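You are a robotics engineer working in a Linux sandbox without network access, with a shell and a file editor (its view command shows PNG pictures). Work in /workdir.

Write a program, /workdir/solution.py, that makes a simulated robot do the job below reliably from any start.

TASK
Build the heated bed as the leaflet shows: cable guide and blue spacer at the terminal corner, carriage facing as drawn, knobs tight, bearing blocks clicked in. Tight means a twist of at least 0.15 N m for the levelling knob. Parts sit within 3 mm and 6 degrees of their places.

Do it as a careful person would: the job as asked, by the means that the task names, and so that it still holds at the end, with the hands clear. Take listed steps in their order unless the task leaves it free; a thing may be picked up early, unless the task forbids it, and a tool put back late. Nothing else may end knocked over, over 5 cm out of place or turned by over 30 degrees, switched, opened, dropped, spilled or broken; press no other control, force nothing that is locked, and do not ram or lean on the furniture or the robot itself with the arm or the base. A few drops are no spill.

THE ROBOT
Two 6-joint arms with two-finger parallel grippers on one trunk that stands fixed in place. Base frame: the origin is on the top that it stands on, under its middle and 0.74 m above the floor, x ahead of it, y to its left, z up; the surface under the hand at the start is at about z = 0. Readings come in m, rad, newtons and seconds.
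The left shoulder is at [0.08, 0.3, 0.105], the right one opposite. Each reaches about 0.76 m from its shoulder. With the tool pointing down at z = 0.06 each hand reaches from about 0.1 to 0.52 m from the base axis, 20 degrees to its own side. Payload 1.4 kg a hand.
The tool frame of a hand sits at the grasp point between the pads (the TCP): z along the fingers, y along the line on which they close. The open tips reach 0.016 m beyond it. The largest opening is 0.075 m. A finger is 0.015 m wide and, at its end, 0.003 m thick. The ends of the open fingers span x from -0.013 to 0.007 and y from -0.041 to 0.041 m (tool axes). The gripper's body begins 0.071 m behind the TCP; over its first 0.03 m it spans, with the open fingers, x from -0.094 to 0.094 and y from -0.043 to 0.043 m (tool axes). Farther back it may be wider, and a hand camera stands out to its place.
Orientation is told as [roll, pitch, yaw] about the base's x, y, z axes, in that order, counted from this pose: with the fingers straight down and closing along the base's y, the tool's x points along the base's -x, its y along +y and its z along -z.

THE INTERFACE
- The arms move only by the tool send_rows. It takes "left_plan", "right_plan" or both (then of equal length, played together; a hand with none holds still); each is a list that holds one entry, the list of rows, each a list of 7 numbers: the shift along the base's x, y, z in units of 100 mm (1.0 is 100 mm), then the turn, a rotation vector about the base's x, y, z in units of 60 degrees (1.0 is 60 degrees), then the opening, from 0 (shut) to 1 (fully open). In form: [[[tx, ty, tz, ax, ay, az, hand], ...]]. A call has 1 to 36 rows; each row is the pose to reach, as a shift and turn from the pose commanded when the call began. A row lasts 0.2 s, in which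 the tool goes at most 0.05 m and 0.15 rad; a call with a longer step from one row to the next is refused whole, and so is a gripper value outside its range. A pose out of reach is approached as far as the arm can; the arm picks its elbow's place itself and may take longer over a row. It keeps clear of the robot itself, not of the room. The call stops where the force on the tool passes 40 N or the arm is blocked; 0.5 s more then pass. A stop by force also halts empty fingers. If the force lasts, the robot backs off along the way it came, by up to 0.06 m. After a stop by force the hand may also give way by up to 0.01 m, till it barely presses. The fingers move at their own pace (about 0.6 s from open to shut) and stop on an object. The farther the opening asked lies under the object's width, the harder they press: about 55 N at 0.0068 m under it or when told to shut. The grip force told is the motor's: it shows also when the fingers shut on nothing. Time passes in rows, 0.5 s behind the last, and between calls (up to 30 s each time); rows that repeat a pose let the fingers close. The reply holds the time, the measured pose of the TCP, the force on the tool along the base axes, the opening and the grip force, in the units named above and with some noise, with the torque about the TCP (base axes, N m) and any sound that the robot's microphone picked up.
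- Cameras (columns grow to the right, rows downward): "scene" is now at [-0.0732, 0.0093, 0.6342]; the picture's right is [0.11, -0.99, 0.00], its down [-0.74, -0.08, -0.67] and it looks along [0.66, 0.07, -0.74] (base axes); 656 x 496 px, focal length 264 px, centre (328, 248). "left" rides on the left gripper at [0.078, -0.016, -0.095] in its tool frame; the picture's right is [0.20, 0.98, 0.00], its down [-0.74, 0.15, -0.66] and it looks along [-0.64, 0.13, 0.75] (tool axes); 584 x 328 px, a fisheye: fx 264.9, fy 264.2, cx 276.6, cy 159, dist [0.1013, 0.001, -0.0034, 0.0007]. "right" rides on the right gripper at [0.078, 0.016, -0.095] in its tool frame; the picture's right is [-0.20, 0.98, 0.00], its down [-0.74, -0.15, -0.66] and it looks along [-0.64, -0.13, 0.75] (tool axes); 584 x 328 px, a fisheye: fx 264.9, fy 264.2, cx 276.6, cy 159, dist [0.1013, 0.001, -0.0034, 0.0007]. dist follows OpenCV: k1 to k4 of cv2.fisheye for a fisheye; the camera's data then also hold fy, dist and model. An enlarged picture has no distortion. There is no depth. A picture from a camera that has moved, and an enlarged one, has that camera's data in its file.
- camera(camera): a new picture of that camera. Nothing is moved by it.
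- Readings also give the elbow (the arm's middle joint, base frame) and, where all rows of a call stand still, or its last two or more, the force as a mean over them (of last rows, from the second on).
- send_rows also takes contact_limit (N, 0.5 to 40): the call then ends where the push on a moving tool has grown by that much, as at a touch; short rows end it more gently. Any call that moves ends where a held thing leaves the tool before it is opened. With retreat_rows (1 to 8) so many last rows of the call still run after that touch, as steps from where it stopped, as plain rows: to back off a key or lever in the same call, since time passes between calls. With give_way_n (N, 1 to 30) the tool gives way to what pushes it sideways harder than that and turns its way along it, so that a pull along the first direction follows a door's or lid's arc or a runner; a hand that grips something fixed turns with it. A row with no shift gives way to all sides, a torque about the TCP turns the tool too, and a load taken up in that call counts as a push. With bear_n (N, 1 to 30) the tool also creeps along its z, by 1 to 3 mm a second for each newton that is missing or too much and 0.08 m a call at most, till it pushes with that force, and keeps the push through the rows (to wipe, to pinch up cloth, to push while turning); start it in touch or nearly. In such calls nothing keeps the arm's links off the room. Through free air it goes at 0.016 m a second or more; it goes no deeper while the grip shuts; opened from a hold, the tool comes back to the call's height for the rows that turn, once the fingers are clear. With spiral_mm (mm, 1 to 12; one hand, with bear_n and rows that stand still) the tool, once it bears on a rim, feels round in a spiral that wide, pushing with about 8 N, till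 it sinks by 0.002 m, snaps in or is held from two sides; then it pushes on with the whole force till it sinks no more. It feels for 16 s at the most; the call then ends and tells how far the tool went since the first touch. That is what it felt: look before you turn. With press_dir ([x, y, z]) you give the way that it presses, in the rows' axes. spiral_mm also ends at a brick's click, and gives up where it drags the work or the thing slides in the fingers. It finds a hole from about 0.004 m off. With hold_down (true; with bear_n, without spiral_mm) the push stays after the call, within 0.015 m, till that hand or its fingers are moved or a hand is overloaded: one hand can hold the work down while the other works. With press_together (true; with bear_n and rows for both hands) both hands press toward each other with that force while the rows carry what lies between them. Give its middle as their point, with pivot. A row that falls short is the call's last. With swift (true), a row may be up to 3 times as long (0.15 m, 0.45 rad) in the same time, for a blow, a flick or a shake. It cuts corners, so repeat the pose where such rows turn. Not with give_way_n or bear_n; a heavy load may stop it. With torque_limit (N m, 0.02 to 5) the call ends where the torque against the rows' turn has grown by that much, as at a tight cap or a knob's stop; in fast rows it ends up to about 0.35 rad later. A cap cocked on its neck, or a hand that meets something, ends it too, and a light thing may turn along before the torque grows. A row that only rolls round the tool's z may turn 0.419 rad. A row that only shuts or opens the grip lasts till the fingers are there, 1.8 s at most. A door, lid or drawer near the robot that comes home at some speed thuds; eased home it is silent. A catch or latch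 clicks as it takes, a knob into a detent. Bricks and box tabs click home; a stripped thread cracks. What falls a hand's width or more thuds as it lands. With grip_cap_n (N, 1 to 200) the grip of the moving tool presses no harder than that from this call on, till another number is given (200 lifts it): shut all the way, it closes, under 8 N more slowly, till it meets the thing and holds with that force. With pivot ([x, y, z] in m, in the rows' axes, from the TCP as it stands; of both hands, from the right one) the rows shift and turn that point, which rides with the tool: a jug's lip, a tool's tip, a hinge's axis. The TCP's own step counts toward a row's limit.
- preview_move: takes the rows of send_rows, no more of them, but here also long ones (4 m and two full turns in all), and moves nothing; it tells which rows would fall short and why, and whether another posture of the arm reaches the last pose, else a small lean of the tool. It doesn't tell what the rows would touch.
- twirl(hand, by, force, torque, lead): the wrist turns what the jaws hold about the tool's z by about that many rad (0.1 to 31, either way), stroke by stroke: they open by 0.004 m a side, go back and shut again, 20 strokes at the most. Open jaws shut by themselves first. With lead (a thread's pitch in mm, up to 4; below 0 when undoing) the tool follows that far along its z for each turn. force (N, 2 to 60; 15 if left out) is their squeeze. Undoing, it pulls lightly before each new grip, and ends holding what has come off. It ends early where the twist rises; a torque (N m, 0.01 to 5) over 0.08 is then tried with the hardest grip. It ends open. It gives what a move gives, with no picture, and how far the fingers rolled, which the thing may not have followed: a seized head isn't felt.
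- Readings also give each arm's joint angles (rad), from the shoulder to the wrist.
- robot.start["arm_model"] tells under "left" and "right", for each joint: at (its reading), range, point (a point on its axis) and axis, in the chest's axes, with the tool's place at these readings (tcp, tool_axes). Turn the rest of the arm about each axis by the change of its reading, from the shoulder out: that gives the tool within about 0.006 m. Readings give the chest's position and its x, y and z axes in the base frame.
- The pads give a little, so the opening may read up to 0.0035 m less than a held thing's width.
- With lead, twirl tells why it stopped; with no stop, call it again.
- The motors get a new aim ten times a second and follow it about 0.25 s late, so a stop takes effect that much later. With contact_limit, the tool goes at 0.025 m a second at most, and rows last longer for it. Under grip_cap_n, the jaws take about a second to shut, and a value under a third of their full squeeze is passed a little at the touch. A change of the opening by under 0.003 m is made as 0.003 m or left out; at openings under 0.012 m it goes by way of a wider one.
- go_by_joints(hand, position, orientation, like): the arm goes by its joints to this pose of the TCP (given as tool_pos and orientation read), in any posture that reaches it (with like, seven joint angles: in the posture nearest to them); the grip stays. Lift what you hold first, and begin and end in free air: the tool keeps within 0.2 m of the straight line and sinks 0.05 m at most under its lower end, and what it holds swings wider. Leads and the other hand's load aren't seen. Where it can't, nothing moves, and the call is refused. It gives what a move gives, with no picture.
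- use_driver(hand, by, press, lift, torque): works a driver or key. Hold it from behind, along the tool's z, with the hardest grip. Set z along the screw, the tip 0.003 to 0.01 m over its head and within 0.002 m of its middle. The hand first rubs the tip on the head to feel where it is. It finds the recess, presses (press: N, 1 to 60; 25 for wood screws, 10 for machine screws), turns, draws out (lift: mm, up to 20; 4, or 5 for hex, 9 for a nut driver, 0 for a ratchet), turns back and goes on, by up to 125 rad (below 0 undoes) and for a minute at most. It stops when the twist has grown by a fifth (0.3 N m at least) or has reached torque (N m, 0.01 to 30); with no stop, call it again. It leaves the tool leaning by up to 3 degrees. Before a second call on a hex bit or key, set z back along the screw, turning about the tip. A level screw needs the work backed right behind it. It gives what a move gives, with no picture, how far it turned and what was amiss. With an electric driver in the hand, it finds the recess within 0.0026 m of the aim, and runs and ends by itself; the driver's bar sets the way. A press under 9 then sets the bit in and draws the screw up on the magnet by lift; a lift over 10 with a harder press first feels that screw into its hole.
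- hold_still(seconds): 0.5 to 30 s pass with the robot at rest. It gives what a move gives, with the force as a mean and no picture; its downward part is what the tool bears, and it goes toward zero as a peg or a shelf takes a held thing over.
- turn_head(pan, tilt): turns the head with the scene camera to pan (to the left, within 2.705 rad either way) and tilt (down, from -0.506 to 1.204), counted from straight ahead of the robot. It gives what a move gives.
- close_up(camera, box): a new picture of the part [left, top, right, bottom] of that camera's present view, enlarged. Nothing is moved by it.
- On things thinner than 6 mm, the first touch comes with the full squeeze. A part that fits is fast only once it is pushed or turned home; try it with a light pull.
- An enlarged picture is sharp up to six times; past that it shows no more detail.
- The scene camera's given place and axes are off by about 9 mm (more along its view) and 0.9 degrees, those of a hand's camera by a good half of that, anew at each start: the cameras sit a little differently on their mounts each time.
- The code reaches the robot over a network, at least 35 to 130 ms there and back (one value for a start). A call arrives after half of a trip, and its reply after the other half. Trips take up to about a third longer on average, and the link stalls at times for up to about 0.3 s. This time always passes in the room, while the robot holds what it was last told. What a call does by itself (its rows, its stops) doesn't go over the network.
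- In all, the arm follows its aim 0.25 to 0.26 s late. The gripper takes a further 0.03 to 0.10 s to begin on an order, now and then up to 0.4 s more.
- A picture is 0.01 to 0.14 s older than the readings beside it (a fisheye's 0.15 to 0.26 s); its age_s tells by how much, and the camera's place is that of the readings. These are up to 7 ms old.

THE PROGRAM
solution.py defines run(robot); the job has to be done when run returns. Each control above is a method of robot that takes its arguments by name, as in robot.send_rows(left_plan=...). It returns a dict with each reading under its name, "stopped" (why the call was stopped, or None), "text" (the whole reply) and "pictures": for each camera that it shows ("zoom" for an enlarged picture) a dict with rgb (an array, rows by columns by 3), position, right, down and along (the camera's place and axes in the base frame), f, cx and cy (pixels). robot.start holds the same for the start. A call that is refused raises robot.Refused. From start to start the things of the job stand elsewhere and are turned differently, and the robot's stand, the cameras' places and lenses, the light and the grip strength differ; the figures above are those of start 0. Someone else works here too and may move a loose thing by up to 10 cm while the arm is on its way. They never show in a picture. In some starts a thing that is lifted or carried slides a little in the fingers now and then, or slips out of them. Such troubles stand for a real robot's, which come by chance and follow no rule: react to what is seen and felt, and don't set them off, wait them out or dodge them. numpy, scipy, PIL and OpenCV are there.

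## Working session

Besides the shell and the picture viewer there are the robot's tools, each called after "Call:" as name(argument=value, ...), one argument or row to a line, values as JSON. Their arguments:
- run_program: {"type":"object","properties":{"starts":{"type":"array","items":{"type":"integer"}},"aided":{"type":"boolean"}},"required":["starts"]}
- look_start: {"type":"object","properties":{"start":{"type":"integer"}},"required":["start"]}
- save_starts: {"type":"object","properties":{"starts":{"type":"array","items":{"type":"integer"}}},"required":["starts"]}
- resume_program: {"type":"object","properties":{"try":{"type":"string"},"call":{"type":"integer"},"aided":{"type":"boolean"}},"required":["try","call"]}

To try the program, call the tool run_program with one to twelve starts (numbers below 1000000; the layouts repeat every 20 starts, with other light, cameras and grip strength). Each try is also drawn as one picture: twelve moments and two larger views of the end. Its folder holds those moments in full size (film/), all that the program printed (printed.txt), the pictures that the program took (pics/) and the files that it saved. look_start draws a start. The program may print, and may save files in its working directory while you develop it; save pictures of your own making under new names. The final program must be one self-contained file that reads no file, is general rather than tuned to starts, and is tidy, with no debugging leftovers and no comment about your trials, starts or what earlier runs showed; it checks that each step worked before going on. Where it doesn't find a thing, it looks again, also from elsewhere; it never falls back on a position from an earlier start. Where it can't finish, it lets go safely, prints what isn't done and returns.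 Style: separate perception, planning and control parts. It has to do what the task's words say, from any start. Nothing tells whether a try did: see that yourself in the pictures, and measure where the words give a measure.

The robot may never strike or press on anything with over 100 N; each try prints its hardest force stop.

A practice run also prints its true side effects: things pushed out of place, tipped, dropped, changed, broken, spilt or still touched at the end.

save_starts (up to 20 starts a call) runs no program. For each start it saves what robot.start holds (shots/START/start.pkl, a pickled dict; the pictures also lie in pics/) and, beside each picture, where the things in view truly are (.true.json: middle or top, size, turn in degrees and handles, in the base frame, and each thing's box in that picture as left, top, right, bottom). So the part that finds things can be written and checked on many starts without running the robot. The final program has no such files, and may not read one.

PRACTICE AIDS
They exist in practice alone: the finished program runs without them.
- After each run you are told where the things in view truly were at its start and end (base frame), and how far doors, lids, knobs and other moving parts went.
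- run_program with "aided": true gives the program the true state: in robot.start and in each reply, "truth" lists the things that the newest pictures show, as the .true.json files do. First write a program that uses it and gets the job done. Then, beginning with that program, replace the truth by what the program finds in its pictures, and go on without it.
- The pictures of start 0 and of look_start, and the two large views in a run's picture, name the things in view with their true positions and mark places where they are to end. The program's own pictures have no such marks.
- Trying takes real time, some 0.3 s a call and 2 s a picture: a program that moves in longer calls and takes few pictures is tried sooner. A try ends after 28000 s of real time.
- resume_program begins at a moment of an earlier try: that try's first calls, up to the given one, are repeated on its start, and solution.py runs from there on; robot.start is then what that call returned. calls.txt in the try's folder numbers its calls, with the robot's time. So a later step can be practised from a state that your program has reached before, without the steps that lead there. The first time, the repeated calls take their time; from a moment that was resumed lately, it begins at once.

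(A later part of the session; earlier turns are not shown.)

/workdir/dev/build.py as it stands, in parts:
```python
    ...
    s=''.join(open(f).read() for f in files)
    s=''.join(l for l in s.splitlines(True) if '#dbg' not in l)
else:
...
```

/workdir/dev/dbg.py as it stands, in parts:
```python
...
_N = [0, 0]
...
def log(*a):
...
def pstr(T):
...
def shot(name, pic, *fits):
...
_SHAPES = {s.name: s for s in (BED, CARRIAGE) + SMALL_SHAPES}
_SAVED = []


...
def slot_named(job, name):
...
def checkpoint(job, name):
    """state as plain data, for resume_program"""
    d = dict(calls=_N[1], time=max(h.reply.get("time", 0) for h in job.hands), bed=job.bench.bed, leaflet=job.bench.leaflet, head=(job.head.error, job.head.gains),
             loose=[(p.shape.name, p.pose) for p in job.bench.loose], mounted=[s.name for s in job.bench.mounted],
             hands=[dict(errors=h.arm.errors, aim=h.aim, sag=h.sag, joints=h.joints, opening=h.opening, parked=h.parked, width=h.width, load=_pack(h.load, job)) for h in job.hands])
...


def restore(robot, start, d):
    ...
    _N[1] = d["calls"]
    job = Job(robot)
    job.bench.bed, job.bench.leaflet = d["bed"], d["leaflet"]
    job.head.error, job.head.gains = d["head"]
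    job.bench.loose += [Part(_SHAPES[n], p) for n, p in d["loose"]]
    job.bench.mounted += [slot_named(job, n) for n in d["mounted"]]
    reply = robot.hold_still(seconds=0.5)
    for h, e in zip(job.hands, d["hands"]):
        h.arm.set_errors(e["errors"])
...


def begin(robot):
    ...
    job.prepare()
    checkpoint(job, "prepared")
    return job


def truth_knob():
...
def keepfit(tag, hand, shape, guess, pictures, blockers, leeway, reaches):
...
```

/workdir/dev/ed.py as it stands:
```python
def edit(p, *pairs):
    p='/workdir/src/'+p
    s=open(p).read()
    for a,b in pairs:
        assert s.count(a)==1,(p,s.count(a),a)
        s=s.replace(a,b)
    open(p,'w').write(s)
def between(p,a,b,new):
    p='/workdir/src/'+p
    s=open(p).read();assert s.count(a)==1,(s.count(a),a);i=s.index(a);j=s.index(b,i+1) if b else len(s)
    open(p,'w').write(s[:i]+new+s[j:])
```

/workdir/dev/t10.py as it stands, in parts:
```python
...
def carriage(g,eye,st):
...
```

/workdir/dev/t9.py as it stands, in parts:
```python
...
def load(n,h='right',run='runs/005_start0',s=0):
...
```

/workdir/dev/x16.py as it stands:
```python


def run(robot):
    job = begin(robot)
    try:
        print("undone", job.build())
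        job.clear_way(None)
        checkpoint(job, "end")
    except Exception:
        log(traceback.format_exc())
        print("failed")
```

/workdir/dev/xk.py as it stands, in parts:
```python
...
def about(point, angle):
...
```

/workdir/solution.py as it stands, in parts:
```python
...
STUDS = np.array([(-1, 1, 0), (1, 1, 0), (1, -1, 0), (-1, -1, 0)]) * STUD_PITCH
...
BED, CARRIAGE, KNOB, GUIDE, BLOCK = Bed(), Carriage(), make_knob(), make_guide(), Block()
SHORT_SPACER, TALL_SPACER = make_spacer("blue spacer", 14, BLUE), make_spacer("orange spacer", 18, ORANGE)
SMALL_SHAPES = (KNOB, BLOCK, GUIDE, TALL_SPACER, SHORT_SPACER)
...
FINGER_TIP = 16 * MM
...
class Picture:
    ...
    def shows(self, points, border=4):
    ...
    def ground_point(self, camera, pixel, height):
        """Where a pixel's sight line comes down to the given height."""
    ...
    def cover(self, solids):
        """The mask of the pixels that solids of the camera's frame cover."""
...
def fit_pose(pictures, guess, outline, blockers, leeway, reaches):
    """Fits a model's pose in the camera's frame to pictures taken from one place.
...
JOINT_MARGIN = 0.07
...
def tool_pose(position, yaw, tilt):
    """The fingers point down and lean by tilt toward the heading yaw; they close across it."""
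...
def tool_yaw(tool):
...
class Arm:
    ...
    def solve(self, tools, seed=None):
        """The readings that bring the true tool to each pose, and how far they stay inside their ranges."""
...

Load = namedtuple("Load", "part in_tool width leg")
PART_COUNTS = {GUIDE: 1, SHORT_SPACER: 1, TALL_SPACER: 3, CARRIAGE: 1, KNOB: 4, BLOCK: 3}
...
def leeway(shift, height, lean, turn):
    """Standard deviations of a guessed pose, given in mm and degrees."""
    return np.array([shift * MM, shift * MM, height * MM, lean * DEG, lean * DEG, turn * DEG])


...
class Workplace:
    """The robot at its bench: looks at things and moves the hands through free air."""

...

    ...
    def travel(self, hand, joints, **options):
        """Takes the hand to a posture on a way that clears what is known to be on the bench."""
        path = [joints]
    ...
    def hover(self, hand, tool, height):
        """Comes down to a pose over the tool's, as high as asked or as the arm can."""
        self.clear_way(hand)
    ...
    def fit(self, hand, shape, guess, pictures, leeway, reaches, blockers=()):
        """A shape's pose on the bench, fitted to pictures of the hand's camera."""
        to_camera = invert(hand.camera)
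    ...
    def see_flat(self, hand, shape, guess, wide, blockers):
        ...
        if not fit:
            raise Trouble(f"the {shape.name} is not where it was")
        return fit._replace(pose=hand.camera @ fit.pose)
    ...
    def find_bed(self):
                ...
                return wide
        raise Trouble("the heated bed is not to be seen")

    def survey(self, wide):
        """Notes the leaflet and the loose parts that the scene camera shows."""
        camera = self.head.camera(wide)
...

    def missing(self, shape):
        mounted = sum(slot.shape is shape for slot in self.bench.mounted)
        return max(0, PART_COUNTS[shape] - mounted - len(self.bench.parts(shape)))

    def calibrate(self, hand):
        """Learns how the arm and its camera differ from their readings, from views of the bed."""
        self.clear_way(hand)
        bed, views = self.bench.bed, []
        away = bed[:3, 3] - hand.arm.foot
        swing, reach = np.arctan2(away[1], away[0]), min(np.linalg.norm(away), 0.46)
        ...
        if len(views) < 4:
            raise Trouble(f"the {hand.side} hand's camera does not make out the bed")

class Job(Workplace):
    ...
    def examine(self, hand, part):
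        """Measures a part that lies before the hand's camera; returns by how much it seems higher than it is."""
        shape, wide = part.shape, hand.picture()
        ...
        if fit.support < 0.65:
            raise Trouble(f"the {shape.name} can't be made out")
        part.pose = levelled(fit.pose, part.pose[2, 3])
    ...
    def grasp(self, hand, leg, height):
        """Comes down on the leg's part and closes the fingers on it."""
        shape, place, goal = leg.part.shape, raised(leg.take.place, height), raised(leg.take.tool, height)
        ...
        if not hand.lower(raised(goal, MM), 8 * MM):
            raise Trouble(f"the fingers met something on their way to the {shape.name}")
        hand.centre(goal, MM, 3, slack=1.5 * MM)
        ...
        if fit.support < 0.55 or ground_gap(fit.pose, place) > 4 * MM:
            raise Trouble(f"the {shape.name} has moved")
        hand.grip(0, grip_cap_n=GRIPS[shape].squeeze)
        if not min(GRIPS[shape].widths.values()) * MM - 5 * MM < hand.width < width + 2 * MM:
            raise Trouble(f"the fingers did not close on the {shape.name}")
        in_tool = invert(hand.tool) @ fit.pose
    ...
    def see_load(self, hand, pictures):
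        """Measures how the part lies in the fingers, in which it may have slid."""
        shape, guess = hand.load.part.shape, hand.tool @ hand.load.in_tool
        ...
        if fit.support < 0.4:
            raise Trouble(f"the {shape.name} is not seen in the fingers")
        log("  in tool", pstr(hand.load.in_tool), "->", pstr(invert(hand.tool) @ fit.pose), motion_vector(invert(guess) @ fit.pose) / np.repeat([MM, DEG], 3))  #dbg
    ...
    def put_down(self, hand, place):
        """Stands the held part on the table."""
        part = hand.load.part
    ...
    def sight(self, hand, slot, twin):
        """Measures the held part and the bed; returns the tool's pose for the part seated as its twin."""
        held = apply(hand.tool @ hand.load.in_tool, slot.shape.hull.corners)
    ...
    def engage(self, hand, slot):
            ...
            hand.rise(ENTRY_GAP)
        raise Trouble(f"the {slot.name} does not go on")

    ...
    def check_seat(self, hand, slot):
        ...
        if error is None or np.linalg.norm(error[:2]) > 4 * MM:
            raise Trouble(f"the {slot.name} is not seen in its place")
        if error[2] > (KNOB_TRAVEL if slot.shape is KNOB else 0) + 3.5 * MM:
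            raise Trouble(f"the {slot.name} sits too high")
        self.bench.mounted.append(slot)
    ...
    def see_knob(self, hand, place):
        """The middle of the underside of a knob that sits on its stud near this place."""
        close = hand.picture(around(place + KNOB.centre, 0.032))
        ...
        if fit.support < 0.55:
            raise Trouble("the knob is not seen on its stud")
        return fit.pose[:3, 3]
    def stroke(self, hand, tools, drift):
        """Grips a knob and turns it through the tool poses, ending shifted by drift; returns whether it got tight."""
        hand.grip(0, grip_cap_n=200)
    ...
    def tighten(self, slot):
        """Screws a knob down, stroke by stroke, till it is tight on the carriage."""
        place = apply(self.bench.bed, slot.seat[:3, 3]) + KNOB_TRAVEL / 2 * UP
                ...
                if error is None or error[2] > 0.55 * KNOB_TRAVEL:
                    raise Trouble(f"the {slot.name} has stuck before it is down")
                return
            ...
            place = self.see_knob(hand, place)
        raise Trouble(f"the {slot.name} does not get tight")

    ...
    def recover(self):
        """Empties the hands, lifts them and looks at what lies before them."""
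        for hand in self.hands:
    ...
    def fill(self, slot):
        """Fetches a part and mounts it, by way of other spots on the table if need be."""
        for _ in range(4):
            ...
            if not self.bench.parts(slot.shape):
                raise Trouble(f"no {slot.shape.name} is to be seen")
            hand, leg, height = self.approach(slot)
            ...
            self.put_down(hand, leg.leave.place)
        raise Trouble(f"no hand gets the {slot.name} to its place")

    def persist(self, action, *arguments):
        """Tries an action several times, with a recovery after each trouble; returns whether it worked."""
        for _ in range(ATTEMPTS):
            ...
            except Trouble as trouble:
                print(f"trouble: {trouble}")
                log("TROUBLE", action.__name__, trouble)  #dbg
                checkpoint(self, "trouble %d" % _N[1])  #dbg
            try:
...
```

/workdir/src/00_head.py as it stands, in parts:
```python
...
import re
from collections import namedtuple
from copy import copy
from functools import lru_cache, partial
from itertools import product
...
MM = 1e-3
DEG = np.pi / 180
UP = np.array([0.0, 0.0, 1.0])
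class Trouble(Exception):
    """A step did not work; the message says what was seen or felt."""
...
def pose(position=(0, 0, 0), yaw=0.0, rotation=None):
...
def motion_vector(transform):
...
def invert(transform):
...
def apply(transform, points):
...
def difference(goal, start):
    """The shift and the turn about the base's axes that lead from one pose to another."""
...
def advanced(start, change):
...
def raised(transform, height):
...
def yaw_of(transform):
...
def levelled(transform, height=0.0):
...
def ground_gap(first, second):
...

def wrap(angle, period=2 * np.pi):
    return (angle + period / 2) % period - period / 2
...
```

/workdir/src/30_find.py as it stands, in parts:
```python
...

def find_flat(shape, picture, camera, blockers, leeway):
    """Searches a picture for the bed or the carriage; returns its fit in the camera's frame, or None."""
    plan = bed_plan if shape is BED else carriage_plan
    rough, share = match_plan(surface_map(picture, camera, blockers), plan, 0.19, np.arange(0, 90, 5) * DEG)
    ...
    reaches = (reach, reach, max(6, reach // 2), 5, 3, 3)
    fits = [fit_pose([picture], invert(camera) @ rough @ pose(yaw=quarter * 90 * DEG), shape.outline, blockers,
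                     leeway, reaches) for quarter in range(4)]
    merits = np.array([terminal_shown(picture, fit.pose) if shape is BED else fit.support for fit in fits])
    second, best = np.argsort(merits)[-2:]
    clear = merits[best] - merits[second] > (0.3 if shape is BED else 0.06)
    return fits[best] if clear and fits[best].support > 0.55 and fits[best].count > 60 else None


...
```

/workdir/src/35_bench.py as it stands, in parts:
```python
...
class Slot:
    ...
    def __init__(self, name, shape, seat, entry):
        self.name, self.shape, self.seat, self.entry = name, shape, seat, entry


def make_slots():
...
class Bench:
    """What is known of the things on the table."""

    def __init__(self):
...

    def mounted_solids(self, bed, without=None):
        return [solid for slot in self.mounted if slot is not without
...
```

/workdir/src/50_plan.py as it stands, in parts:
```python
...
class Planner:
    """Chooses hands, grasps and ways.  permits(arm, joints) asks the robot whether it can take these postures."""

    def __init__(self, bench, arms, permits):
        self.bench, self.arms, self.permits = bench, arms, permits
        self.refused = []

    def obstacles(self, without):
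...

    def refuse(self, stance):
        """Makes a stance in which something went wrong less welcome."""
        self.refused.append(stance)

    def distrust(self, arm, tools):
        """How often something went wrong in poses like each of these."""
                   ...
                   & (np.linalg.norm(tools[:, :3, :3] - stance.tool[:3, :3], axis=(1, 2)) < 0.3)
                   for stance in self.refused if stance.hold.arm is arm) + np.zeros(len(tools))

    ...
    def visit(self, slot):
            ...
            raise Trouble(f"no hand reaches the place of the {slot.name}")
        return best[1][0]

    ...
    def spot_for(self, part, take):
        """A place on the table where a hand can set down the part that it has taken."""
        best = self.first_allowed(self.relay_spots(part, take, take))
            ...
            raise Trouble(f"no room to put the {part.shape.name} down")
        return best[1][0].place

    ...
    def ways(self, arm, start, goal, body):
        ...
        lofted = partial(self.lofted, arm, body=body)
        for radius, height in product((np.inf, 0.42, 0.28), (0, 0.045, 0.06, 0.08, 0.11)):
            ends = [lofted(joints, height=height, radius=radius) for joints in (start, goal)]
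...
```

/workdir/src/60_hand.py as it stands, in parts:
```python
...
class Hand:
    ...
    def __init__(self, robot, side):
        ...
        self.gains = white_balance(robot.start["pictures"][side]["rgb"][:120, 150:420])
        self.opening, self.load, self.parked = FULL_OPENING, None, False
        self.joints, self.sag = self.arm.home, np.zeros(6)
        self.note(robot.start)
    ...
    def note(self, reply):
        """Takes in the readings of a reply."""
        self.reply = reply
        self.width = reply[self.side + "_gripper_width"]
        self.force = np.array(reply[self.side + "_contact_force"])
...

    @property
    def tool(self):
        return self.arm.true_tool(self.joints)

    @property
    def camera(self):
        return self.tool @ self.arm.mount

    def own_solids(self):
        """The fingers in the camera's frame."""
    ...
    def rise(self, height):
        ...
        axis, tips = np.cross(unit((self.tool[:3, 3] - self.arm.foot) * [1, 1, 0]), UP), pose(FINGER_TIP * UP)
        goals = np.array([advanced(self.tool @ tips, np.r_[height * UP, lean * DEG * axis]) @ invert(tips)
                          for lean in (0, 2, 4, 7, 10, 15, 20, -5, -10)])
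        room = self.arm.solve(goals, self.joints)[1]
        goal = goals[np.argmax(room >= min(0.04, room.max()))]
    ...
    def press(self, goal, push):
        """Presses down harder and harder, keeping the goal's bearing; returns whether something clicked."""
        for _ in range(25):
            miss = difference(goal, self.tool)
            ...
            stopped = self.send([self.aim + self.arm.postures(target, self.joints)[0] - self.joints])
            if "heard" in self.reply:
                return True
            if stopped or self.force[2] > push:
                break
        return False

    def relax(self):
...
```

```bash
cd /workdir/dev && python3 - <<'EOF'
from ed import *
edit('00_head.py',('from collections import namedtuple\n','from collections import namedtuple\nfrom contextlib import suppress\n'))
edit('30_find.py',
('''def find_flat(shape, picture, camera, blockers, leeway):
    """Searches a picture for the bed or the carriage; returns its fit in the camera's frame, or None."""
''','''def find_flat(shape, picture, camera, blockers, leeway, yaw=None):
    """Searches a picture for the bed or the carriage; returns its fit in the camera's frame, or None.

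    Which way it faces is told from the picture, unless its yaw is roughly known.
    """
'''),
('''    fits = [fit_pose([picture], invert(camera) @ rough @ pose(yaw=quarter * 90 * DEG), shape.outline, blockers,
                     leeway, reaches) for quarter in range(4)]
    merits = np.array([terminal_shown(picture, fit.pose) if shape is BED else fit.support for fit in fits])
    second, best = np.argsort(merits)[-2:]
    clear = merits[best] - merits[second] > (0.3 if shape is BED else 0.06)
    return fits[best] if clear and fits[best].support > 0.55 and fits[best].count > 60 else None
''','''    guesses = [rough @ pose(yaw=quarter * 90 * DEG) for quarter in range(4)]
    fits = [fit_pose([picture], invert(camera) @ guess, shape.outline, blockers, leeway, reaches)
            for guess in guesses if yaw is None or abs(wrap(yaw_of(guess) - yaw)) <= 45 * DEG]
    merits = np.array([terminal_shown(picture, fit.pose) if shape is BED else fit.support for fit in fits])
    best = fits[merits.argmax()]
    clear = np.count_nonzero(merits > merits.max() - (0.3 if shape is BED else 0.06)) == 1
    return best if clear and best.support > 0.55 and best.count > 60 else None
'''))
edit('35_bench.py',
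('''        self.name, self.shape, self.seat, self.entry = name, shape, seat, entry
''','''        self.name, self.shape, self.seat, self.entry = name, shape, seat, entry
        self.pressed_home = False
'''),
('''    """What is known of the things on the table."""
''','''    """What is known of the things on the table; mounted lists the slots that hold, or may hold, their part."""
'''),
('''    def mounted_solids(self''','''    def missing(self, shape):
        """How many parts of a shape are neither mounted nor known to lie about."""
        empty = sum(slot.shape is shape and slot not in self.mounted for step in self.steps for slot in step)
        return max(0, empty - len(self.parts(shape)))

    def complete(self):
        return not any(map(self.missing, SMALL_SHAPES + (CARRIAGE,)))

    def mounted_solids(self'''))
edit('50_plan.py',('(0, 0.045, 0.06, 0.08, 0.11)):','(0.034, 0.046, 0.06, 0.08, 0.11)):'),
('''    def refuse(self, stance):
        """Makes a stance in which something went wrong less welcome."""
        self.refused.append(stance)

''',''),
('''    """Chooses hands, grasps and ways.  permits(arm, joints) asks the robot whether it can take these postures."""
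''','''    """Chooses hands, grasps and ways.

    permits(arm, joints) asks the robot whether it can take these postures;
    failed lists the stances in which something went wrong.
    """
'''),
('self.refused = []','self.failed = []'),('in self.refused if','in self.failed if'))
edit('60_hand.py',
('''        self.opening, self.load, self.parked = FULL_OPENING, None, False
''','''        self.opening, self.load, self.parked, self.snaps = FULL_OPENING, None, False, 0
'''),
('''        self.reply = reply
''','''        self.reply = reply  #dbg
        self.snaps += "snap" in str(reply.get("heard"))
'''),
('''        """Presses down harder and harder, keeping the goal's bearing; returns whether something clicked."""
        for _ in range(25):''','''        """Presses down harder and harder, keeping the goal's bearing; returns whether something snapped in."""
        before = self.snaps
        for _ in range(25):'''),
('''            if "heard" in self.reply:
                return True
            if stopped or self.force[2] > push:
                break
        return False
''','''            if stopped or self.snaps > before or self.force[2] > push:
                break
        self.relax()
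        return self.snaps > before
'''),
('''        goals = np.array([advanced(self.tool @ tips, np.r_[height * UP, lean * DEG * axis]) @ invert(tips)
                          for lean in (0, 2, 4, 7, 10, 15, 20, -5, -10)])
''','''        goals = np.array([advanced(self.tool @ tips, np.r_[share * height * UP, lean * DEG * axis]) @ invert(tips)
                          for share in (1, 0.7) for lean in (0, 2, 4, 7, 10, 15, 20, -5, -10)])
'''),
('''    def own_solids(self):''','''    @property
    def tips(self):
        return apply(self.tool, FINGER_TIP * UP)

    def holds(self):
        """Whether the fingers are still on their load."""
        return bool(self.load) and self.width > 0.5 * self.load.width and self.opening == 0

    def own_solids(self):'''))
EOF
cat > /workdir/src/70_job.py <<'EOF'


# ----------------------------------------------------------------------------
# Job
# ----------------------------------------------------------------------------

Load = namedtuple("Load", "part in_tool width leg")
# Views of the bed for calibrating: swing and reach beside the bed's middle, height, yaw and tilt of the tool.
CALIBRATION_VIEWS = ((0, -0.04, 0.13, 0, 15), (0.2, -0.08, 0.08, -60, 5), (0.05, -0.05, 0.075, -95, 0),
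                     (0, -0.15, 0.09, -20, -8), (0, 0.02, 0.08, 15, 28), (-0.2, -0.08, 0.08, 65, 5),
                     (0.1, -0.1, 0.1, 30, 10), (-0.1, -0.02, 0.09, -30, 20))
HEAD_VIEWS = ((0, 1.0), (-0.6, 1.0), (0.6, 1.0), (0, 0.8))
# Views of the bench from a hand: swing toward the other arm, reach and tilt of the tool.
SEARCH_VIEWS = ((10, 0.4, 25), (-30, 0.21, 0), (10, 0.21, 0), (50, 0.21, 0), (-70, 0.21, 0), (45, 0.4, 25))
WIDE_REACH = (30, 20, 12, 7, 4, 3)
KNOB_TRAVEL, THREAD_PITCH = 4.5 * MM, 0.8 * MM
SEATING_TWIST, FIRM_TWIST, CLICK_PUSH = 0.2, 0.3, 34
SAFE_HEIGHT = 60 * MM
ATTEMPTS = 12
# Where a part is tried over its place, in mm along and across the hand's heading.
ENTRY_PROBES = ((0, 0), (0, 0), (-1, 0), (1, 0), (0, -1), (0, 1), (-2, 0), (2, 0))


def leeway(shift, height, lean, turn):
    """Standard deviations of a guessed pose, given in mm and degrees."""
    return np.array([shift * MM, shift * MM, height * MM, lean * DEG, lean * DEG, turn * DEG])


def around(point, radius):
    return point + radius * np.vstack([np.eye(3), -np.eye(3)])


def surroundings(shape, place, margin):
    """Points that frame a close-up of a part."""
    return around(apply(place, shape.centre), min(shape.radius + margin, 0.06))


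def seat_fault(slot, seat, place):
    """What is wrong with a part seen at a place, or None if it sits in its seat."""
    if place is None:
        return "is not seen in its place"
    error = motion_vector(invert(seat) @ place)
    if np.linalg.norm(error[:2]) > 4 * MM:
        return "sits beside its place"
    if error[2] > (KNOB_TRAVEL if slot.shape is KNOB else 0) + 3.5 * MM:
        return "sits too high"
    if slot.shape is GUIDE and abs(error[5]) > 3 * DEG:
        return "is turned askew"
    if slot.shape is BLOCK and not slot.pressed_home:
        return "has not clicked in"
    return None


class Workplace:
    """The robot at its bench: looks at things and moves the hands through free air."""

    def __init__(self, robot):
        self.robot, self.head, self.bench = robot, Head(robot), Bench()
        self.hands = [Hand(robot, "right"), Hand(robot, "left")]
        self.planner = Planner(self.bench, [hand.arm for hand in self.hands], self.permits)

    def hand_of(self, arm):
        return next(hand for hand in self.hands if hand.arm is arm)

    def permits(self, arm, postures):
        hand = self.hand_of(arm)
        self.clear_way(hand)
        return hand.permits(postures)

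    # Moving

    def body(self, hand):
        if hand.load:
            return loaded_body(hand.width, hand.load.part.shape, hand.load.in_tool)
        return hand_body(round(max(hand.opening, hand.width), 3))

    def clear_way(self, hand=None):
        """Parks all hands but the one given."""
        for other in self.hands:
            if other is not hand and not other.parked:
                self.travel(other, self.posture(other, np.sign(other.arm.foot[1]) * 70 * DEG, 0.22, 0.15))
                other.parked = True

    def travel(self, hand, joints, **options):
        """Takes the hand to a posture on a way that clears what is known to be on the bench."""
        path = [joints]
        if self.bench.bed is not None:
            path = self.planner.route(hand.arm, hand.joints, joints, self.body(hand), hand.load and hand.load.part)
        hand.parked = False
        hand.move(path, **options)

    def posture(self, hand, swing, reach, height, yaw=0.0, tilt=10 * DEG):
        """The joint angles for a tool pose given about the arm's own axis, drawn in till it is in reach and free."""
        tools = [tool_pose(hand.arm.foot + [r * np.cos(swing), r * np.sin(swing), height], swing + yaw, tilt)
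                 for r in np.arange(max(reach, 0.19), 0.165, -0.01)]
        joints, room = hand.arm.solve(tools)
        free = room > JOINT_MARGIN
        if self.bench.bed is not None:
            obstacles = self.planner.room()
            free &= [self.body(hand).clearance(tool, obstacles) > 15 * MM for tool in tools]
        if not free.any():
            raise Trouble(f"a pose is out of the {hand.side} arm's reach")
        return joints[np.argmax(free)]

    def hover(self, hand, tool, height):
        """Comes down to a pose over the tool's, as high as asked or as the arm can."""
        self.clear_way(hand)
        heights = np.arange(height + 15 * MM, 0, -5 * MM)
        joints, room = hand.arm.solve([raised(tool, h) for h in heights])
        if room.max() <= 0.02:
            raise Trouble(f"a pose is out of the {hand.side} arm's reach")
        top = np.argmax(room > min(0.04, room.max() - 0.01))
        self.travel(hand, joints[top])
        hand.go(raised(tool, min(height, heights[top] - 8 * MM)), hold=1)

    # Seeing

    def fit(self, hand, shape, guess, pictures, leeway, reaches, blockers=()):
        """A shape's pose on the bench, fitted to pictures of the hand's camera."""
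        to_camera = invert(hand.camera)
        blockers = hand.own_solids() + placed(blockers, to_camera)
        leeway = leeway * [1, 1, 1, 1, 1, 1 if shape.period else 0.001]
        fit = fit_pose(pictures, to_camera @ guess, shape.outline, blockers, leeway, reaches)
        log("  fit", shape.name, [shot(shape.name, p, (fit.pose, shape.outline, blockers)) for p in pictures], pstr(guess), "->", pstr(hand.camera @ fit.pose), fit.support, fit.count, np.sqrt(np.diag(fit.spread))[:3] / MM)  #dbg
        keepfit(_N[0], hand, shape, to_camera @ guess, pictures, blockers, leeway, reaches)  #dbg
        return fit._replace(pose=hand.camera @ fit.pose)

    def best_fit(self, hand, shape, guesses, *arguments):
        return max((self.fit(hand, shape, guess, *arguments) for guess in guesses), key=lambda fit: fit.support)

    def load_solids(self, hand):
        return placed(hand.load.part.shape.solids, hand.tool @ hand.load.in_tool) if hand.load else []

    def see_bed(self, hand, wide, close):
        """The bed's pose as this hand sees it now."""
        def blockers(bed):
            return self.load_solids(hand) + self.bench.mounted_solids(bed)

        bed = self.bench.bed
        fit = self.fit(hand, BED, bed, [wide], leeway(8, 3, 1, 3), (24, 14, 8, 5, 3, 3), blockers(bed))
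        bed = fit.pose
        if fit.support < 0.7 or fit.count < 40:
            own = hand.own_solids() + placed(self.load_solids(hand), invert(hand.camera))
            found = find_flat(BED, wide, hand.camera, own, leeway(8, 3, 1, 4), yaw_of(self.bench.bed))
            if found and found.support > fit.support:
                bed = hand.camera @ found.pose
            elif fit.support < 0.55 or fit.count < 40:
                raise Trouble("the heated bed is not where it was")
        bed = self.fit(hand, BED, bed, [wide, close], leeway(2, 2, 0.5, 1), (5, 3, 2), blockers(bed)).pose
        self.bench.bed = levelled(bed)
        return bed

    def see_carriage(self, hand, wide):
        """The pose of the loose carriage in a hand's picture, or None."""
        fit = find_flat(CARRIAGE, wide, hand.camera, hand.own_solids(), leeway(8, 3, 1, 4))
        return fit and hand.camera @ fit.pose

    def see_parts(self, hand, wide):
        """Notes the small loose parts that a hand's picture shows, and returns them."""
        blockers = hand.own_solids() + placed(self.load_solids(hand), invert(hand.camera))
        shown = self.bench.update(wide, hand.camera, blockers)
        log("  parts", shot("parts", wide), [(p.shape.name[:2], pstr(p.pose)) for p in shown])  #dbg
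        return shown

    def find_bed(self):
        """Finds the bed with the scene camera; the first sight of it also sets that camera right."""
        self.clear_way()
        known = self.bench.bed
        for pan, tilt in HEAD_VIEWS:
            self.head.turn(pan, tilt)
            wide = self.head.wide()
            camera = self.head.camera(wide)
            rough = find_flat(BED, wide, camera, [], leeway(10, 15, 1.2, 4), None if known is None else yaw_of(known))
            if rough:
                close = self.head.zoom(wide, wide.pixels(rough.pose[:3, 3]), 2.6 * wide.size[1] / wide.f)
                riders = self.bench.mounted_solids(rough.pose)
                fit = fit_pose([close], rough.pose, BED.outline, riders, leeway(5, 10, 1, 1), (8, 5, 3, 2))
                log("bed", shot("scene", close, (fit.pose, BED.outline, riders)), pstr(camera @ fit.pose), fit.support)  #dbg
                self.bench.bed = levelled(camera @ fit.pose)
                if known is None:
                    self.head.error = invert(wide.read_pose) @ self.bench.bed @ invert(fit.pose)
                return wide
        raise Trouble("the heated bed is not to be seen")

    def survey(self, wide):
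        """Notes the leaflet and the loose parts that the scene camera shows."""
        camera = self.head.camera(wide)
        bed = placed(BED.rough[:1], invert(camera) @ self.bench.bed)
        surfaces = surface_map(wide, camera, bed)
        if self.bench.leaflet is None:
            self.bench.leaflet = find_leaflet(surfaces)
        if self.bench.missing(CARRIAGE):
            place, share = match_plan(surfaces, carriage_plan, 0.19, np.arange(0, 90, 5) * DEG)
            if share > 0.45:
                self.bench.loose.append(Part(CARRIAGE, place))
        pixels = np.argwhere(np.max([shape.colour(wide.rgb) for shape in SMALL_SHAPES], axis=0) > 0.3)
        if not self.bench.mounted:
            pixels = pixels[wide.cover(bed)[tuple(pixels.T)] == 0]
        pixels = pixels[self.bench.in_sight(camera[:3, 3], wide.ground_point(camera, pixels[:, ::-1], 0.01)), ::-1]
        for _ in range(8):
            if len(pixels) < 4:
                break
            first = pixels[np.argmin(pixels.sum(1))]
            group = pixels[(abs(pixels - first) < wide.size / 4.5).all(1)]
            middle = (group.min(0) + group.max(0)) / 2
            close = self.head.zoom(wide, middle, 2.8)
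            shown = self.bench.update(close, camera, [])  #dbg
            log("  tile", shot("tile", close), [(p.shape.name[:2], pstr(p.pose)) for p in shown])  #dbg
            #fin self.bench.update(close, camera, [])
            pixels = pixels[(abs(pixels - middle) > wide.size / 6.5).any(1)]

    def search(self):
        """Looks over the bench from one place after another, till all parts are found."""
        for pan, tilt in HEAD_VIEWS[:3]:
            if self.bench.complete():
                return
            self.clear_way()
            self.head.turn(pan, tilt)
            self.survey(self.head.wide())
        for hand, (swing, reach, tilt) in product(self.hands, SEARCH_VIEWS):
            if self.bench.complete():
                return
            self.clear_way(hand)
            swing *= -np.sign(hand.arm.foot[1]) * DEG
            self.travel(hand, self.posture(hand, swing, reach, 0.15, 0, tilt * DEG), hold=2)
            wide = hand.picture()
            self.see_parts(hand, wide)
            place = self.see_carriage(hand, wide) if self.bench.missing(CARRIAGE) else None
            if place is not None:
                self.bench.loose.append(Part(CARRIAGE, levelled(place)))

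    def calibrate(self, hand):
        """Learns how the arm and its camera differ from their readings, from views of the bed."""
        self.clear_way(hand)
        bed, views = self.bench.bed, []
        away = bed[:3, 3] - hand.arm.foot
        swing, reach = np.arctan2(away[1], away[0]), min(np.linalg.norm(away), 0.46)
        for aside, farther, height, yaw, tilt in CALIBRATION_VIEWS:
            try:
                view = self.posture(hand, swing + aside, reach + farther, height, yaw * DEG, tilt * DEG)
                self.travel(hand, view, hold=2)
            except Trouble:
                continue
            fit = self.fit(hand, BED, bed, [hand.picture()], leeway(20, 20, 3.5, 3.5), (50, 35, 20, 10, 6, 4, 3, 2))
            if fit.support > 0.75 and fit.count > 100:
                views.append((hand.joints, bed @ invert(fit.pose) @ hand.camera))
                misfits = hand.arm.calibrate(views)
                log("  misfits", misfits, hand.arm.errors[:6] / DEG, hand.arm.errors[6:9] / MM, hand.arm.errors[12:15] / MM)  #dbg
                if (misfits < 4).sum() >= 6:
                    return
        if len(views) < 4:
            raise Trouble(f"the {hand.side} hand's camera does not make out the bed")

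    def prepare(self):
        """Finds the things and calibrates both arms."""
        self.survey(self.find_bed())
        log("leaflet", self.bench.leaflet is not None and pstr(self.bench.leaflet), self.bench.complete())  #dbg
        for hand in reversed(self.hands):
            self.calibrate(hand)


class Job(Workplace):
    """The steps of the leaflet.  stance is the one being tried, which is blamed if there is trouble."""

    def __init__(self, robot):
        super().__init__(robot)
        self.stance, self.upset = None, False

    # Taking

    def examine(self, hand, part):
        """Measures a part that lies before the hand's camera; returns by how much it seems higher than it is."""
        shape, wide = part.shape, hand.picture()
        if shape is CARRIAGE:
            place = self.see_carriage(hand, wide)
        else:
            place = part.pose if part in self.see_parts(hand, wide) else None
        if place is None:
            self.bench.loose = [other for other in self.bench.loose if other is not part]
            raise Trouble(f"the {shape.name} is not where it was")
        turns = {BLOCK: range(0, 180, 30), GUIDE: (0, -20, 20, 180), KNOB: (0, 10, 20)}.get(shape, [0])
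        guesses = [place @ pose(shape.centre) @ pose(yaw=turn * DEG) @ pose(-shape.centre) for turn in turns]
        close = hand.picture(surroundings(shape, place, 6 * MM))
        pictures, reaches = ([wide, close], (5, 3, 3)) if shape is CARRIAGE else ([close], WIDE_REACH)
        fit = self.best_fit(hand, shape, guesses, pictures, leeway(4, 2, 0.3, 12), reaches)
        if fit.support < 0.6:
            raise Trouble(f"the {shape.name} can't be made out")
        part.pose = levelled(fit.pose, part.pose[2, 3])
        return fit.pose[2, 3] - part.pose[2, 3]

    def approach(self, slot):
        """Brings a hand over a part for the slot; returns the hand and the leg as that hand sees it."""
        parts = self.bench.parts(slot.shape)
        for _ in range(4):
            leg = self.planner.leg(parts, slot)
            hand, parts, self.stance = self.hand_of(leg.take.hold.arm), [leg.part], leg.take
            log("leg", slot.name, hand.side, leg.take.hold.yaw, leg.take.hold.tilt / DEG, pstr(leg.part.pose), "relay" if not leg.slot else "", pstr(leg.leave.place), leg.take.merit, leg.leave.merit)  #dbg
            hand.opening = grip_width(slot.shape, leg.take.hold) + TAKING_GAP
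            self.hover(hand, leg.take.tool, LOOK_HEIGHT)
            height = self.examine(hand, leg.part)
            leg = self.planner.amended(leg)
            if leg and ground_gap(leg.take.tool, hand.tool) < 0.02 and angle_between(leg.take.tool, hand.tool) < 0.3:
                return hand, leg._replace(take=leg.take._replace(place=raised(leg.take.place, height)))
        raise Trouble(f"no settled way to take the {slot.shape.name}")

    def grasp(self, hand, leg):
        """Comes down on the leg's part and closes the fingers on it."""
        shape, place, grip = leg.part.shape, leg.take.place, GRIPS[leg.part.shape]
        goal = place @ grasp_offset(shape, leg.take.hold)
        hand.go(raised(goal, shape.height - grip.point[2] * MM + 6 * MM))
        hand.centre(goal, 2 * MM, 3)
        if not hand.lower(raised(goal, MM), 8 * MM):
            raise Trouble(f"the fingers met something on their way to the {shape.name}")
        hand.centre(goal, MM, 3, slack=1.5 * MM)
        close = hand.picture(surroundings(shape, place, 5 * MM))
        fit = self.fit(hand, shape, place, [close], leeway(2, 1.5, 0.3, 3), (20, 10, 5, 3),
                       self.bench.mounted_solids(self.bench.bed, leg.slot))
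        if fit.support < 0.5 or ground_gap(fit.pose, place) > 4 * MM:
            raise Trouble(f"the {shape.name} has moved")
        hand.grip(0, grip_cap_n=grip.squeeze)
        narrowest = min([*grip.widths.values(), *grip.spare.values()]) * MM
        if not narrowest - 5 * MM < hand.width < grip_width(shape, leg.take.hold) + 3 * MM:
            raise Trouble(f"the fingers did not close on the {shape.name}")
        in_tool = invert(hand.tool) @ fit.pose
        in_tool[1, 3] -= apply(in_tool, np.array(grip.point) * MM)[1]
        hand.load = Load(leg.part, in_tool, hand.width, leg)

    def see_load(self, hand, pictures):
        """Measures how the part lies in the fingers, in which it may have slid."""
        shape, guess = hand.load.part.shape, hand.tool @ hand.load.in_tool
        fit = self.fit(hand, shape, guess, pictures, leeway(1, 0.7, 0.7, 4), (12, 6, 4, 3))
        if fit.support < 0.7:
            slid = self.best_fit(hand, shape, [guess, raised(guess, -4 * MM)], pictures, leeway(3, 3, 5, 5), WIDE_REACH)
            fit = slid if slid.support > fit.support + 0.1 else fit
        if fit.support < 0.4:
            raise Trouble(f"the {shape.name} is not seen in the fingers")
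        log("  in tool", pstr(hand.load.in_tool), "->", pstr(invert(hand.tool) @ fit.pose), motion_vector(invert(guess) @ fit.pose) / np.repeat([MM, DEG], 3))  #dbg
        hand.load = hand.load._replace(in_tool=invert(hand.tool) @ fit.pose)

    def let_go(self, hand, height):
        hand.relax()
        hand.grip(grip_width(hand.load.part.shape, hand.load.leg.take.hold) + LEAVING_GAP)
        hand.load = None
        hand.rise(height)

    def put_down(self, hand, stance):
        """Stands the held part on the table."""
        part, self.stance = hand.load.part, stance
        self.hover(hand, stance.place @ invert(hand.load.in_tool), 12 * MM)
        with suppress(Trouble):
            self.see_load(hand, [hand.picture(surroundings(part.shape, hand.tool @ hand.load.in_tool, 5 * MM))])
        hand.lower(raised(stance.place @ invert(hand.load.in_tool), -3 * MM), 3 * MM, 4.0)
        part.pose = levelled(hand.tool @ hand.load.in_tool)
        self.bench.loose.append(part)
        self.let_go(hand, part.shape.height + 5 * MM)

    # Mounting

    def sight(self, hand, slot, twin):
        """Measures the held part and the bed; returns the tool's pose for the part seated as its twin."""
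        held = apply(hand.tool @ hand.load.in_tool, slot.shape.hull.corners)
        seat = apply(self.bench.bed, slot.seat[:3, 3])
        wide = hand.picture()
        if slot.shape is CARRIAGE:
            close = hand.picture(around(seat + 0.02 * UP, 0.06))
            self.see_load(hand, [wide, close])
        else:
            close = hand.picture(np.vstack([held, around(seat, 0.025)]))
            self.see_load(hand, [close])
        return self.see_bed(hand, wide, close) @ twin @ invert(hand.load.in_tool)

    def engage(self, hand, slot, twin):
        """Lowers the held part till it has entered its slot; returns the tool's pose for the part seated."""
        goal = self.bench.bed @ twin @ invert(hand.load.in_tool)
        for _ in range(2):
            self.hover(hand, goal, slot.entry + ENTRY_GAP)
            goal = self.sight(hand, slot, twin)
            if ground_gap(goal, hand.tool) < 15 * MM:
                break
        for aside in ENTRY_PROBES:
            hand.go(raised(goal, slot.entry + 4 * MM), hold=1)
            goal = self.sight(hand, slot, twin)
            points = apply(hand.load.in_tool, STUDS if slot.shape is CARRIAGE else np.zeros(3))
            aim = pose(apply(pose(yaw=tool_yaw(goal)), np.r_[aside, 0] * MM)) @ goal
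            hand.centre(raised(aim, slot.entry + 2.5 * MM), 0.45 * MM, 6, points, 1.5 * MM)
            log("  centred", ((apply(aim, points) - apply(hand.tool, points)) / MM).ravel())  #dbg
            if hand.lower(raised(aim, slot.entry - (2.6 if slot.shape is BLOCK else 3.2) * MM), 2 * MM):
                return goal
            log("  STALL", ((apply(aim, points) - apply(hand.tool, points)) / MM).ravel())  #dbg
            hand.rise(ENTRY_GAP)
        raise Trouble(f"the {slot.name} does not go on")

    def push_home(self, hand, slot, twin, goal):
        """Takes a part that has entered its slot down to its seat and lets go."""
        if slot.shape is BLOCK:
            slot.pressed_home = hand.press(goal, CLICK_PUSH)
            log("  pressed", slot.pressed_home, difference(goal, hand.tool) / np.repeat([MM, DEG], 3))  #dbg
            if not slot.pressed_home and hand.tool[2, 3] - self.sight(hand, slot, twin)[2, 3] > slot.entry - MM:
                raise Trouble(f"the {slot.name} does not go into its pocket")
        else:
            hand.lower(raised(goal, KNOB_TRAVEL if slot.shape is KNOB else -MM), 6 * MM, play=MM)
            log("  down", difference(goal, hand.tool) / np.repeat([MM, DEG], 3))  #dbg
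        self.bench.mounted.append(slot)
        self.let_go(hand, slot.entry + 10 * MM)

    def see_seat(self, hand, slot):
        """The poses of a slot's seat and of its part as the hand sees them; the latter is None if it isn't there."""
        shape, wide = slot.shape, hand.picture()
        close = hand.picture(surroundings(shape, self.bench.bed @ slot.seat, 15 * MM))
        bed = self.see_bed(hand, wide, close)
        seat, pictures = bed @ slot.seat, [wide, close] if shape is CARRIAGE else [close]
        blockers = placed(BED.studs + BED.raised[1:], bed) + self.bench.mounted_solids(bed, slot)
        likely = [pose(KNOB_TRAVEL / 2 * UP, turn * DEG) for turn in (0, 10, 20)] if shape is KNOB else [np.eye(4)]
        fit = self.best_fit(hand, shape, seat @ likely, pictures, leeway(1, 2, 1, 8), WIDE_REACH[1:], blockers)
        if fit.support < 0.6:
            turns = {GUIDE: (0, -25, 25), KNOB: (0, 15)}.get(shape, [0])
            others = [pose(share * slot.entry * UP, turn * DEG) for share in (0.1, 0.55, 1) for turn in turns]
            other = self.best_fit(hand, shape, seat @ others, pictures, leeway(3, 4, 3, 12), WIDE_REACH, blockers)
            fit = other if other.support > fit.support + 0.1 else fit
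        log("  seat", slot.name, motion_vector(invert(seat) @ fit.pose) / np.repeat([MM, DEG], 3), fit.support)  #dbg
        return seat, fit.pose if fit.support > 0.45 else None

    def check_seat(self, hand, slot):
        fault = seat_fault(slot, *self.see_seat(hand, slot))
        if fault:
            raise Trouble(f"the {slot.name} {fault}")

    def mend(self, slot):
        """Looks again at a slot that should be filled and sets its part right; returns False if it is empty."""
        self.stance = stance = self.planner.visit(slot)
        hand, twin = self.hand_of(stance.hold.arm), invert(self.bench.bed) @ stance.place
        hand.opening = grip_width(slot.shape, stance.hold) + LEAVING_GAP + 2 * MM
        self.hover(hand, stance.tool, slot.entry + 1.5 * ENTRY_GAP)
        seat, place = self.see_seat(hand, slot)
        if place is None or not seat_fault(slot, seat, place):
            return place is not None
        turn = invert(slot.seat) @ twin
        self.grasp(hand, Leg(Part(slot.shape, place), stance._replace(place=place @ turn), stance, slot))
        hand.load = hand.load._replace(in_tool=hand.load.in_tool)
        self.bench.mounted.remove(slot)
        goal, height = seat @ turn @ invert(hand.load.in_tool), place[2, 3] - seat[2, 3]
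        if height < slot.entry - 2 * MM and ground_gap(place, seat) < 4 * MM:
            hand.centre(goal, 0.6 * MM, 5, apply(hand.load.in_tool, slot.shape.hull.corners))
        else:
            hand.rise(slot.entry + ENTRY_GAP - height)
            goal = self.engage(hand, slot, twin)
        self.push_home(hand, slot, twin, goal)
        self.check_seat(hand, slot)
        return True

    def fill(self, slot):
        """Fetches a part and mounts it, by way of other spots on the table if need be."""
        if slot in self.bench.mounted:
            if self.mend(slot):
                return
            self.bench.mounted.remove(slot)
        for _ in range(4):
            self.search()
            if not self.bench.parts(slot.shape):
                raise Trouble(f"no {slot.shape.name} is to be seen")
            hand, leg = self.approach(slot)
            self.grasp(hand, leg)
            self.bench.loose.remove(leg.part)
            hand.rise(18 * MM)
            checkpoint(self, "held " + slot.name)  #dbg
            if leg.slot:
                self.stance, twin = leg.leave, invert(self.bench.bed) @ leg.leave.place
                self.push_home(hand, slot, twin, self.engage(hand, slot, twin))
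                return self.check_seat(hand, slot)
            self.put_down(hand, leg.leave)
        raise Trouble(f"no hand gets the {slot.name} to its place")

    # Screwing

    def see_knob(self, hand, place):
        """The middle of the underside of a knob that sits on its stud near this place."""
        guesses = [pose(place, turn * DEG) for turn in (0, 10, 20)]
        close = hand.picture(surroundings(KNOB, guesses[0], 11 * MM))
        fit = self.best_fit(hand, KNOB, guesses, [close], leeway(3, 2, 0.5, 12), WIDE_REACH)
        if fit.support < 0.5:
            raise Trouble("the knob is not seen on its stud")
        return fit.pose[:3, 3]

    def stroke(self, hand, tools, drift):
        """Grips a knob and turns it through the tool poses, ending shifted by drift; returns whether it got tight."""
        hand.grip(0, grip_cap_n=200)
        tools = tools.copy()
        tools[:, :3, 3] += np.linspace(hand.tool[:3, 3] - tools[0, :3, 3], drift, len(tools))
        postures, twists = hand.arm.postures(tools), []
        if hand.follow(postures[2::2], pace=2, swift=True, torque_limit=SEATING_TWIST):
            for posture in postures[np.argmin(abs(postures[:, 5] - hand.joints[5])) + 1:]:
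                hand.send(hand.line(hand.aim, posture + hand.sag, 1.0))
                twists.append(hand.twist)
                if hand.twist > 2 * FIRM_TWIST or len(twists) > 2 and min(twists[-3:]) > FIRM_TWIST:
                    hand.relax()
                    return True
        return False

    def tighten(self, slot):
        """Screws a knob down, stroke by stroke, till it is tight on the carriage."""
        place = apply(self.bench.bed, slot.seat[:3, 3]) + KNOB_TRAVEL / 2 * UP
        sweep = self.planner.sweep(slot, place)
        hand = self.hand_of(sweep.hold.arm)
        log("sweep", hand.side, len(sweep.tools), sweep.hold.tilt / DEG, sweep.merit)  #dbg
        self.stance = Stance(sweep.merit, sweep.hold, pose(place), pose(place) @ sweep.tools[0])
        hand.opening = SWEEP_OPENING
        self.hover(hand, self.stance.tool, 20 * MM)
        place = home = self.see_knob(hand, place)
        hand.centre(pose(place) @ sweep.tools[0], 2 * MM, 3)
        advance = THREAD_PITCH * len(sweep.tools) * SWEEP_STEP / (2 * np.pi)
        for _ in range(int(2.5 * KNOB_TRAVEL / advance)):
            tools = pose(place) @ sweep.tools
            hand.centre(tools[0], 2 * MM, 6, slack=2 * MM)
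            log("stroke", _, place / MM, difference(tools[0], hand.tool) / np.repeat([MM, DEG], 3), truth_knob())  #dbg
            tight = self.stroke(hand, tools, np.r_[(home - place)[:2], -advance])
            hand.grip(SWEEP_OPENING)
            if tight:
                hand.rise(25 * MM)
                seat, knob = self.see_seat(hand, slot)
                if knob is None or knob[2, 3] - seat[2, 3] > 0.55 * KNOB_TRAVEL:
                    raise Trouble(f"the {slot.name} has stuck before it is down")
                return
            back = hand.arm.postures(tools[::3])
            reached = np.argmin(abs(back[:, 5] - hand.joints[5]))
            hand.move(back[max(reached - 1, 0)::-1], hold=1, pace=3, swift=True)
            place = self.see_knob(hand, place)
        raise Trouble(f"the {slot.name} does not get tight")

    # The whole

    def install(self, slot):
        self.fill(slot)
        if slot.shape is KNOB:
            self.tighten(slot)

    def recover(self):
        """Empties the hands, lifts them and looks at what lies before them."""
        for hand in [hand for hand in self.hands if not hand.parked]:
            hand.relax()
            if not hand.holds():
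                slot = hand.load and hand.load.leg.slot
                if slot and slot not in self.bench.mounted:
                    self.bench.mounted.append(slot)
                hand.grip(max(hand.width + LEAVING_GAP, hand.opening))
                hand.load = None
            if hand.tips[2] < SAFE_HEIGHT:
                hand.rise(SAFE_HEIGHT - hand.tips[2])
            if hand.load:
                self.put_down(hand, self.planner.spot_for(hand.load.part, hand.load.leg.take))
            if self.bench.bed is not None:
                self.see_parts(hand, hand.picture())

    def persist(self, action, *arguments, attempts=ATTEMPTS):
        """Tries an action several times, with a recovery after each trouble; returns whether it worked."""
        for attempt in range(attempts):
            try:
                self.stance = None
                if self.upset:
                    self.recover()
                    self.upset = False
                if attempt % 4 == 3:
                    self.survey(self.find_bed())
                action(*arguments)
                return True
            except (Trouble, self.robot.Refused, ValueError) as trouble:
                print(f"trouble: {trouble}")
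                log("TROUBLE", action.__name__, trouble, "" if isinstance(trouble, Trouble) else traceback.format_exc())  #dbg
                checkpoint(self, "trouble %d" % _N[1])  #dbg
                self.upset = True
                self.planner.failed += [self.stance] * bool(self.stance)
        return False

    def build(self):
        """Goes through the leaflet's steps; returns the names of the parts that are not built in."""
        steps = self.bench.steps
        undone = [slot for step in steps for slot in step]
        if getattr(self, "resumed", 0): undone = [slot for slot in undone if slot.name not in _DONE]  #dbg
        if getattr(self, "resumed", 0) or self.persist(self.prepare, attempts=3):  #dbg
        #fin if self.persist(self.prepare, attempts=3):
            checkpoint(self, "prepared")  #dbg
            for step in steps:
                for slot in sorted(step, key=lambda slot: -(self.bench.bed @ slot.seat)[1, 3]):
                    if slot not in undone: continue  #dbg
                    if not self.persist(self.install, slot):
                        return [slot.name for slot in undone]
                    undone.remove(slot)
                    _DONE.append(slot.name)  #dbg
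                    checkpoint(self, slot.name)  #dbg
                if step[0].shape is SHORT_SPACER:
                    # The fingers have just worked beside the guide, which turns freely on its stud.
                    self.persist(self.mend, steps[0][0], attempts=3)
        return [slot.name for slot in undone]

    def leave(self):
        """Parks both hands; what one can't put away is set down right below it."""
        if self.persist(self.clear_way, attempts=3):
            return
        for hand in self.hands:
            with suppress(Trouble):
                if hand.load:
                    hand.lower(raised(hand.tool, -hand.tips[2]), 5 * MM)
                    self.let_go(hand, SAFE_HEIGHT)


def run(robot):
    job = Job(robot)
    undone = job.build()
    job.leave()
    print("not done: " + ", ".join(undone) if undone else "the heated bed is built")
EOF
python3 - <<'EOF'
from ed import *
edit('70_job.py',('        hand.load = hand.load._replace(in_tool=hand.load.in_tool)\n',''))
edit('00_head.py',('def wrap(angle','''def angle_between(first, second):
    return np.linalg.norm(difference(first, second)[3:])


def wrap(angle'''))
edit('50_plan.py',('''        """A place on the table where a hand can set down the part that it has taken."""''','''        """A stance in which a hand can set the part that it has taken on the table."""'''),
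('return best[1][0].place','return best[1][0]'))
s=open('/workdir/dev/dbg.py').read()
s=s.replace('''mounted=[s.name for s in job.bench.mounted],''','''mounted=[s.name for s in job.bench.mounted], done=list(_DONE), upset=job.upset, pressed=[s.name for s in job.bench.mounted if s.pressed_home],''')
s=s.replace('_SAVED = []','_SAVED = []\n_DONE = []')
s=s.replace('''    reply = robot.hold_still(seconds=0.5)
''','''    _DONE.extend(d.get("done", d["mounted"]))
    for n in d.get("pressed", []):
        slot_named(job, n).pressed_home = True
    job.resumed, job.upset = 1, d.get("upset", False)
    reply = robot.hold_still(seconds=0.5)
''')
s=s.replace('''    job = Job(robot)
    job.prepare()
    checkpoint(job, "prepared")
    return job''','''    return Job(robot)''')
s+='''

def verdict(job):
    """errors of the finished bed from the truth, in aided runs"""
    job.head.turn(0, 1.0)
    T = job.robot.camera(camera="scene").get("truth") or []
    pickle.dump(T, open("truth_end.pkl", "wb"))
'''
open('/workdir/dev/dbg.py','w').write(s)
s=open('/workdir/dev/build.py').read()
s=s.replace("if '#dbg' not in l)","if '#dbg' not in l).replace('#fin ','')")
open('/workdir/dev/build.py','w').write(s)
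open('/workdir/dev/x16.py','w').write('''

def run(robot):
    job = begin(robot)
    try:
        undone = job.build()
        job.leave()
        print("undone", undone)
        checkpoint(job, "end")
        verdict(job)
    except Exception:
        log(traceback.format_exc())
        print("failed")
''')
EOF
cd .. && python3 dev/build.py final && python3 -m pyflakes solution.py 2>&1 | head; python3 dev/build.py dev/x16.py
```

```text
2176 lines
python3.13: No module named pyflakes
2371 lines
```

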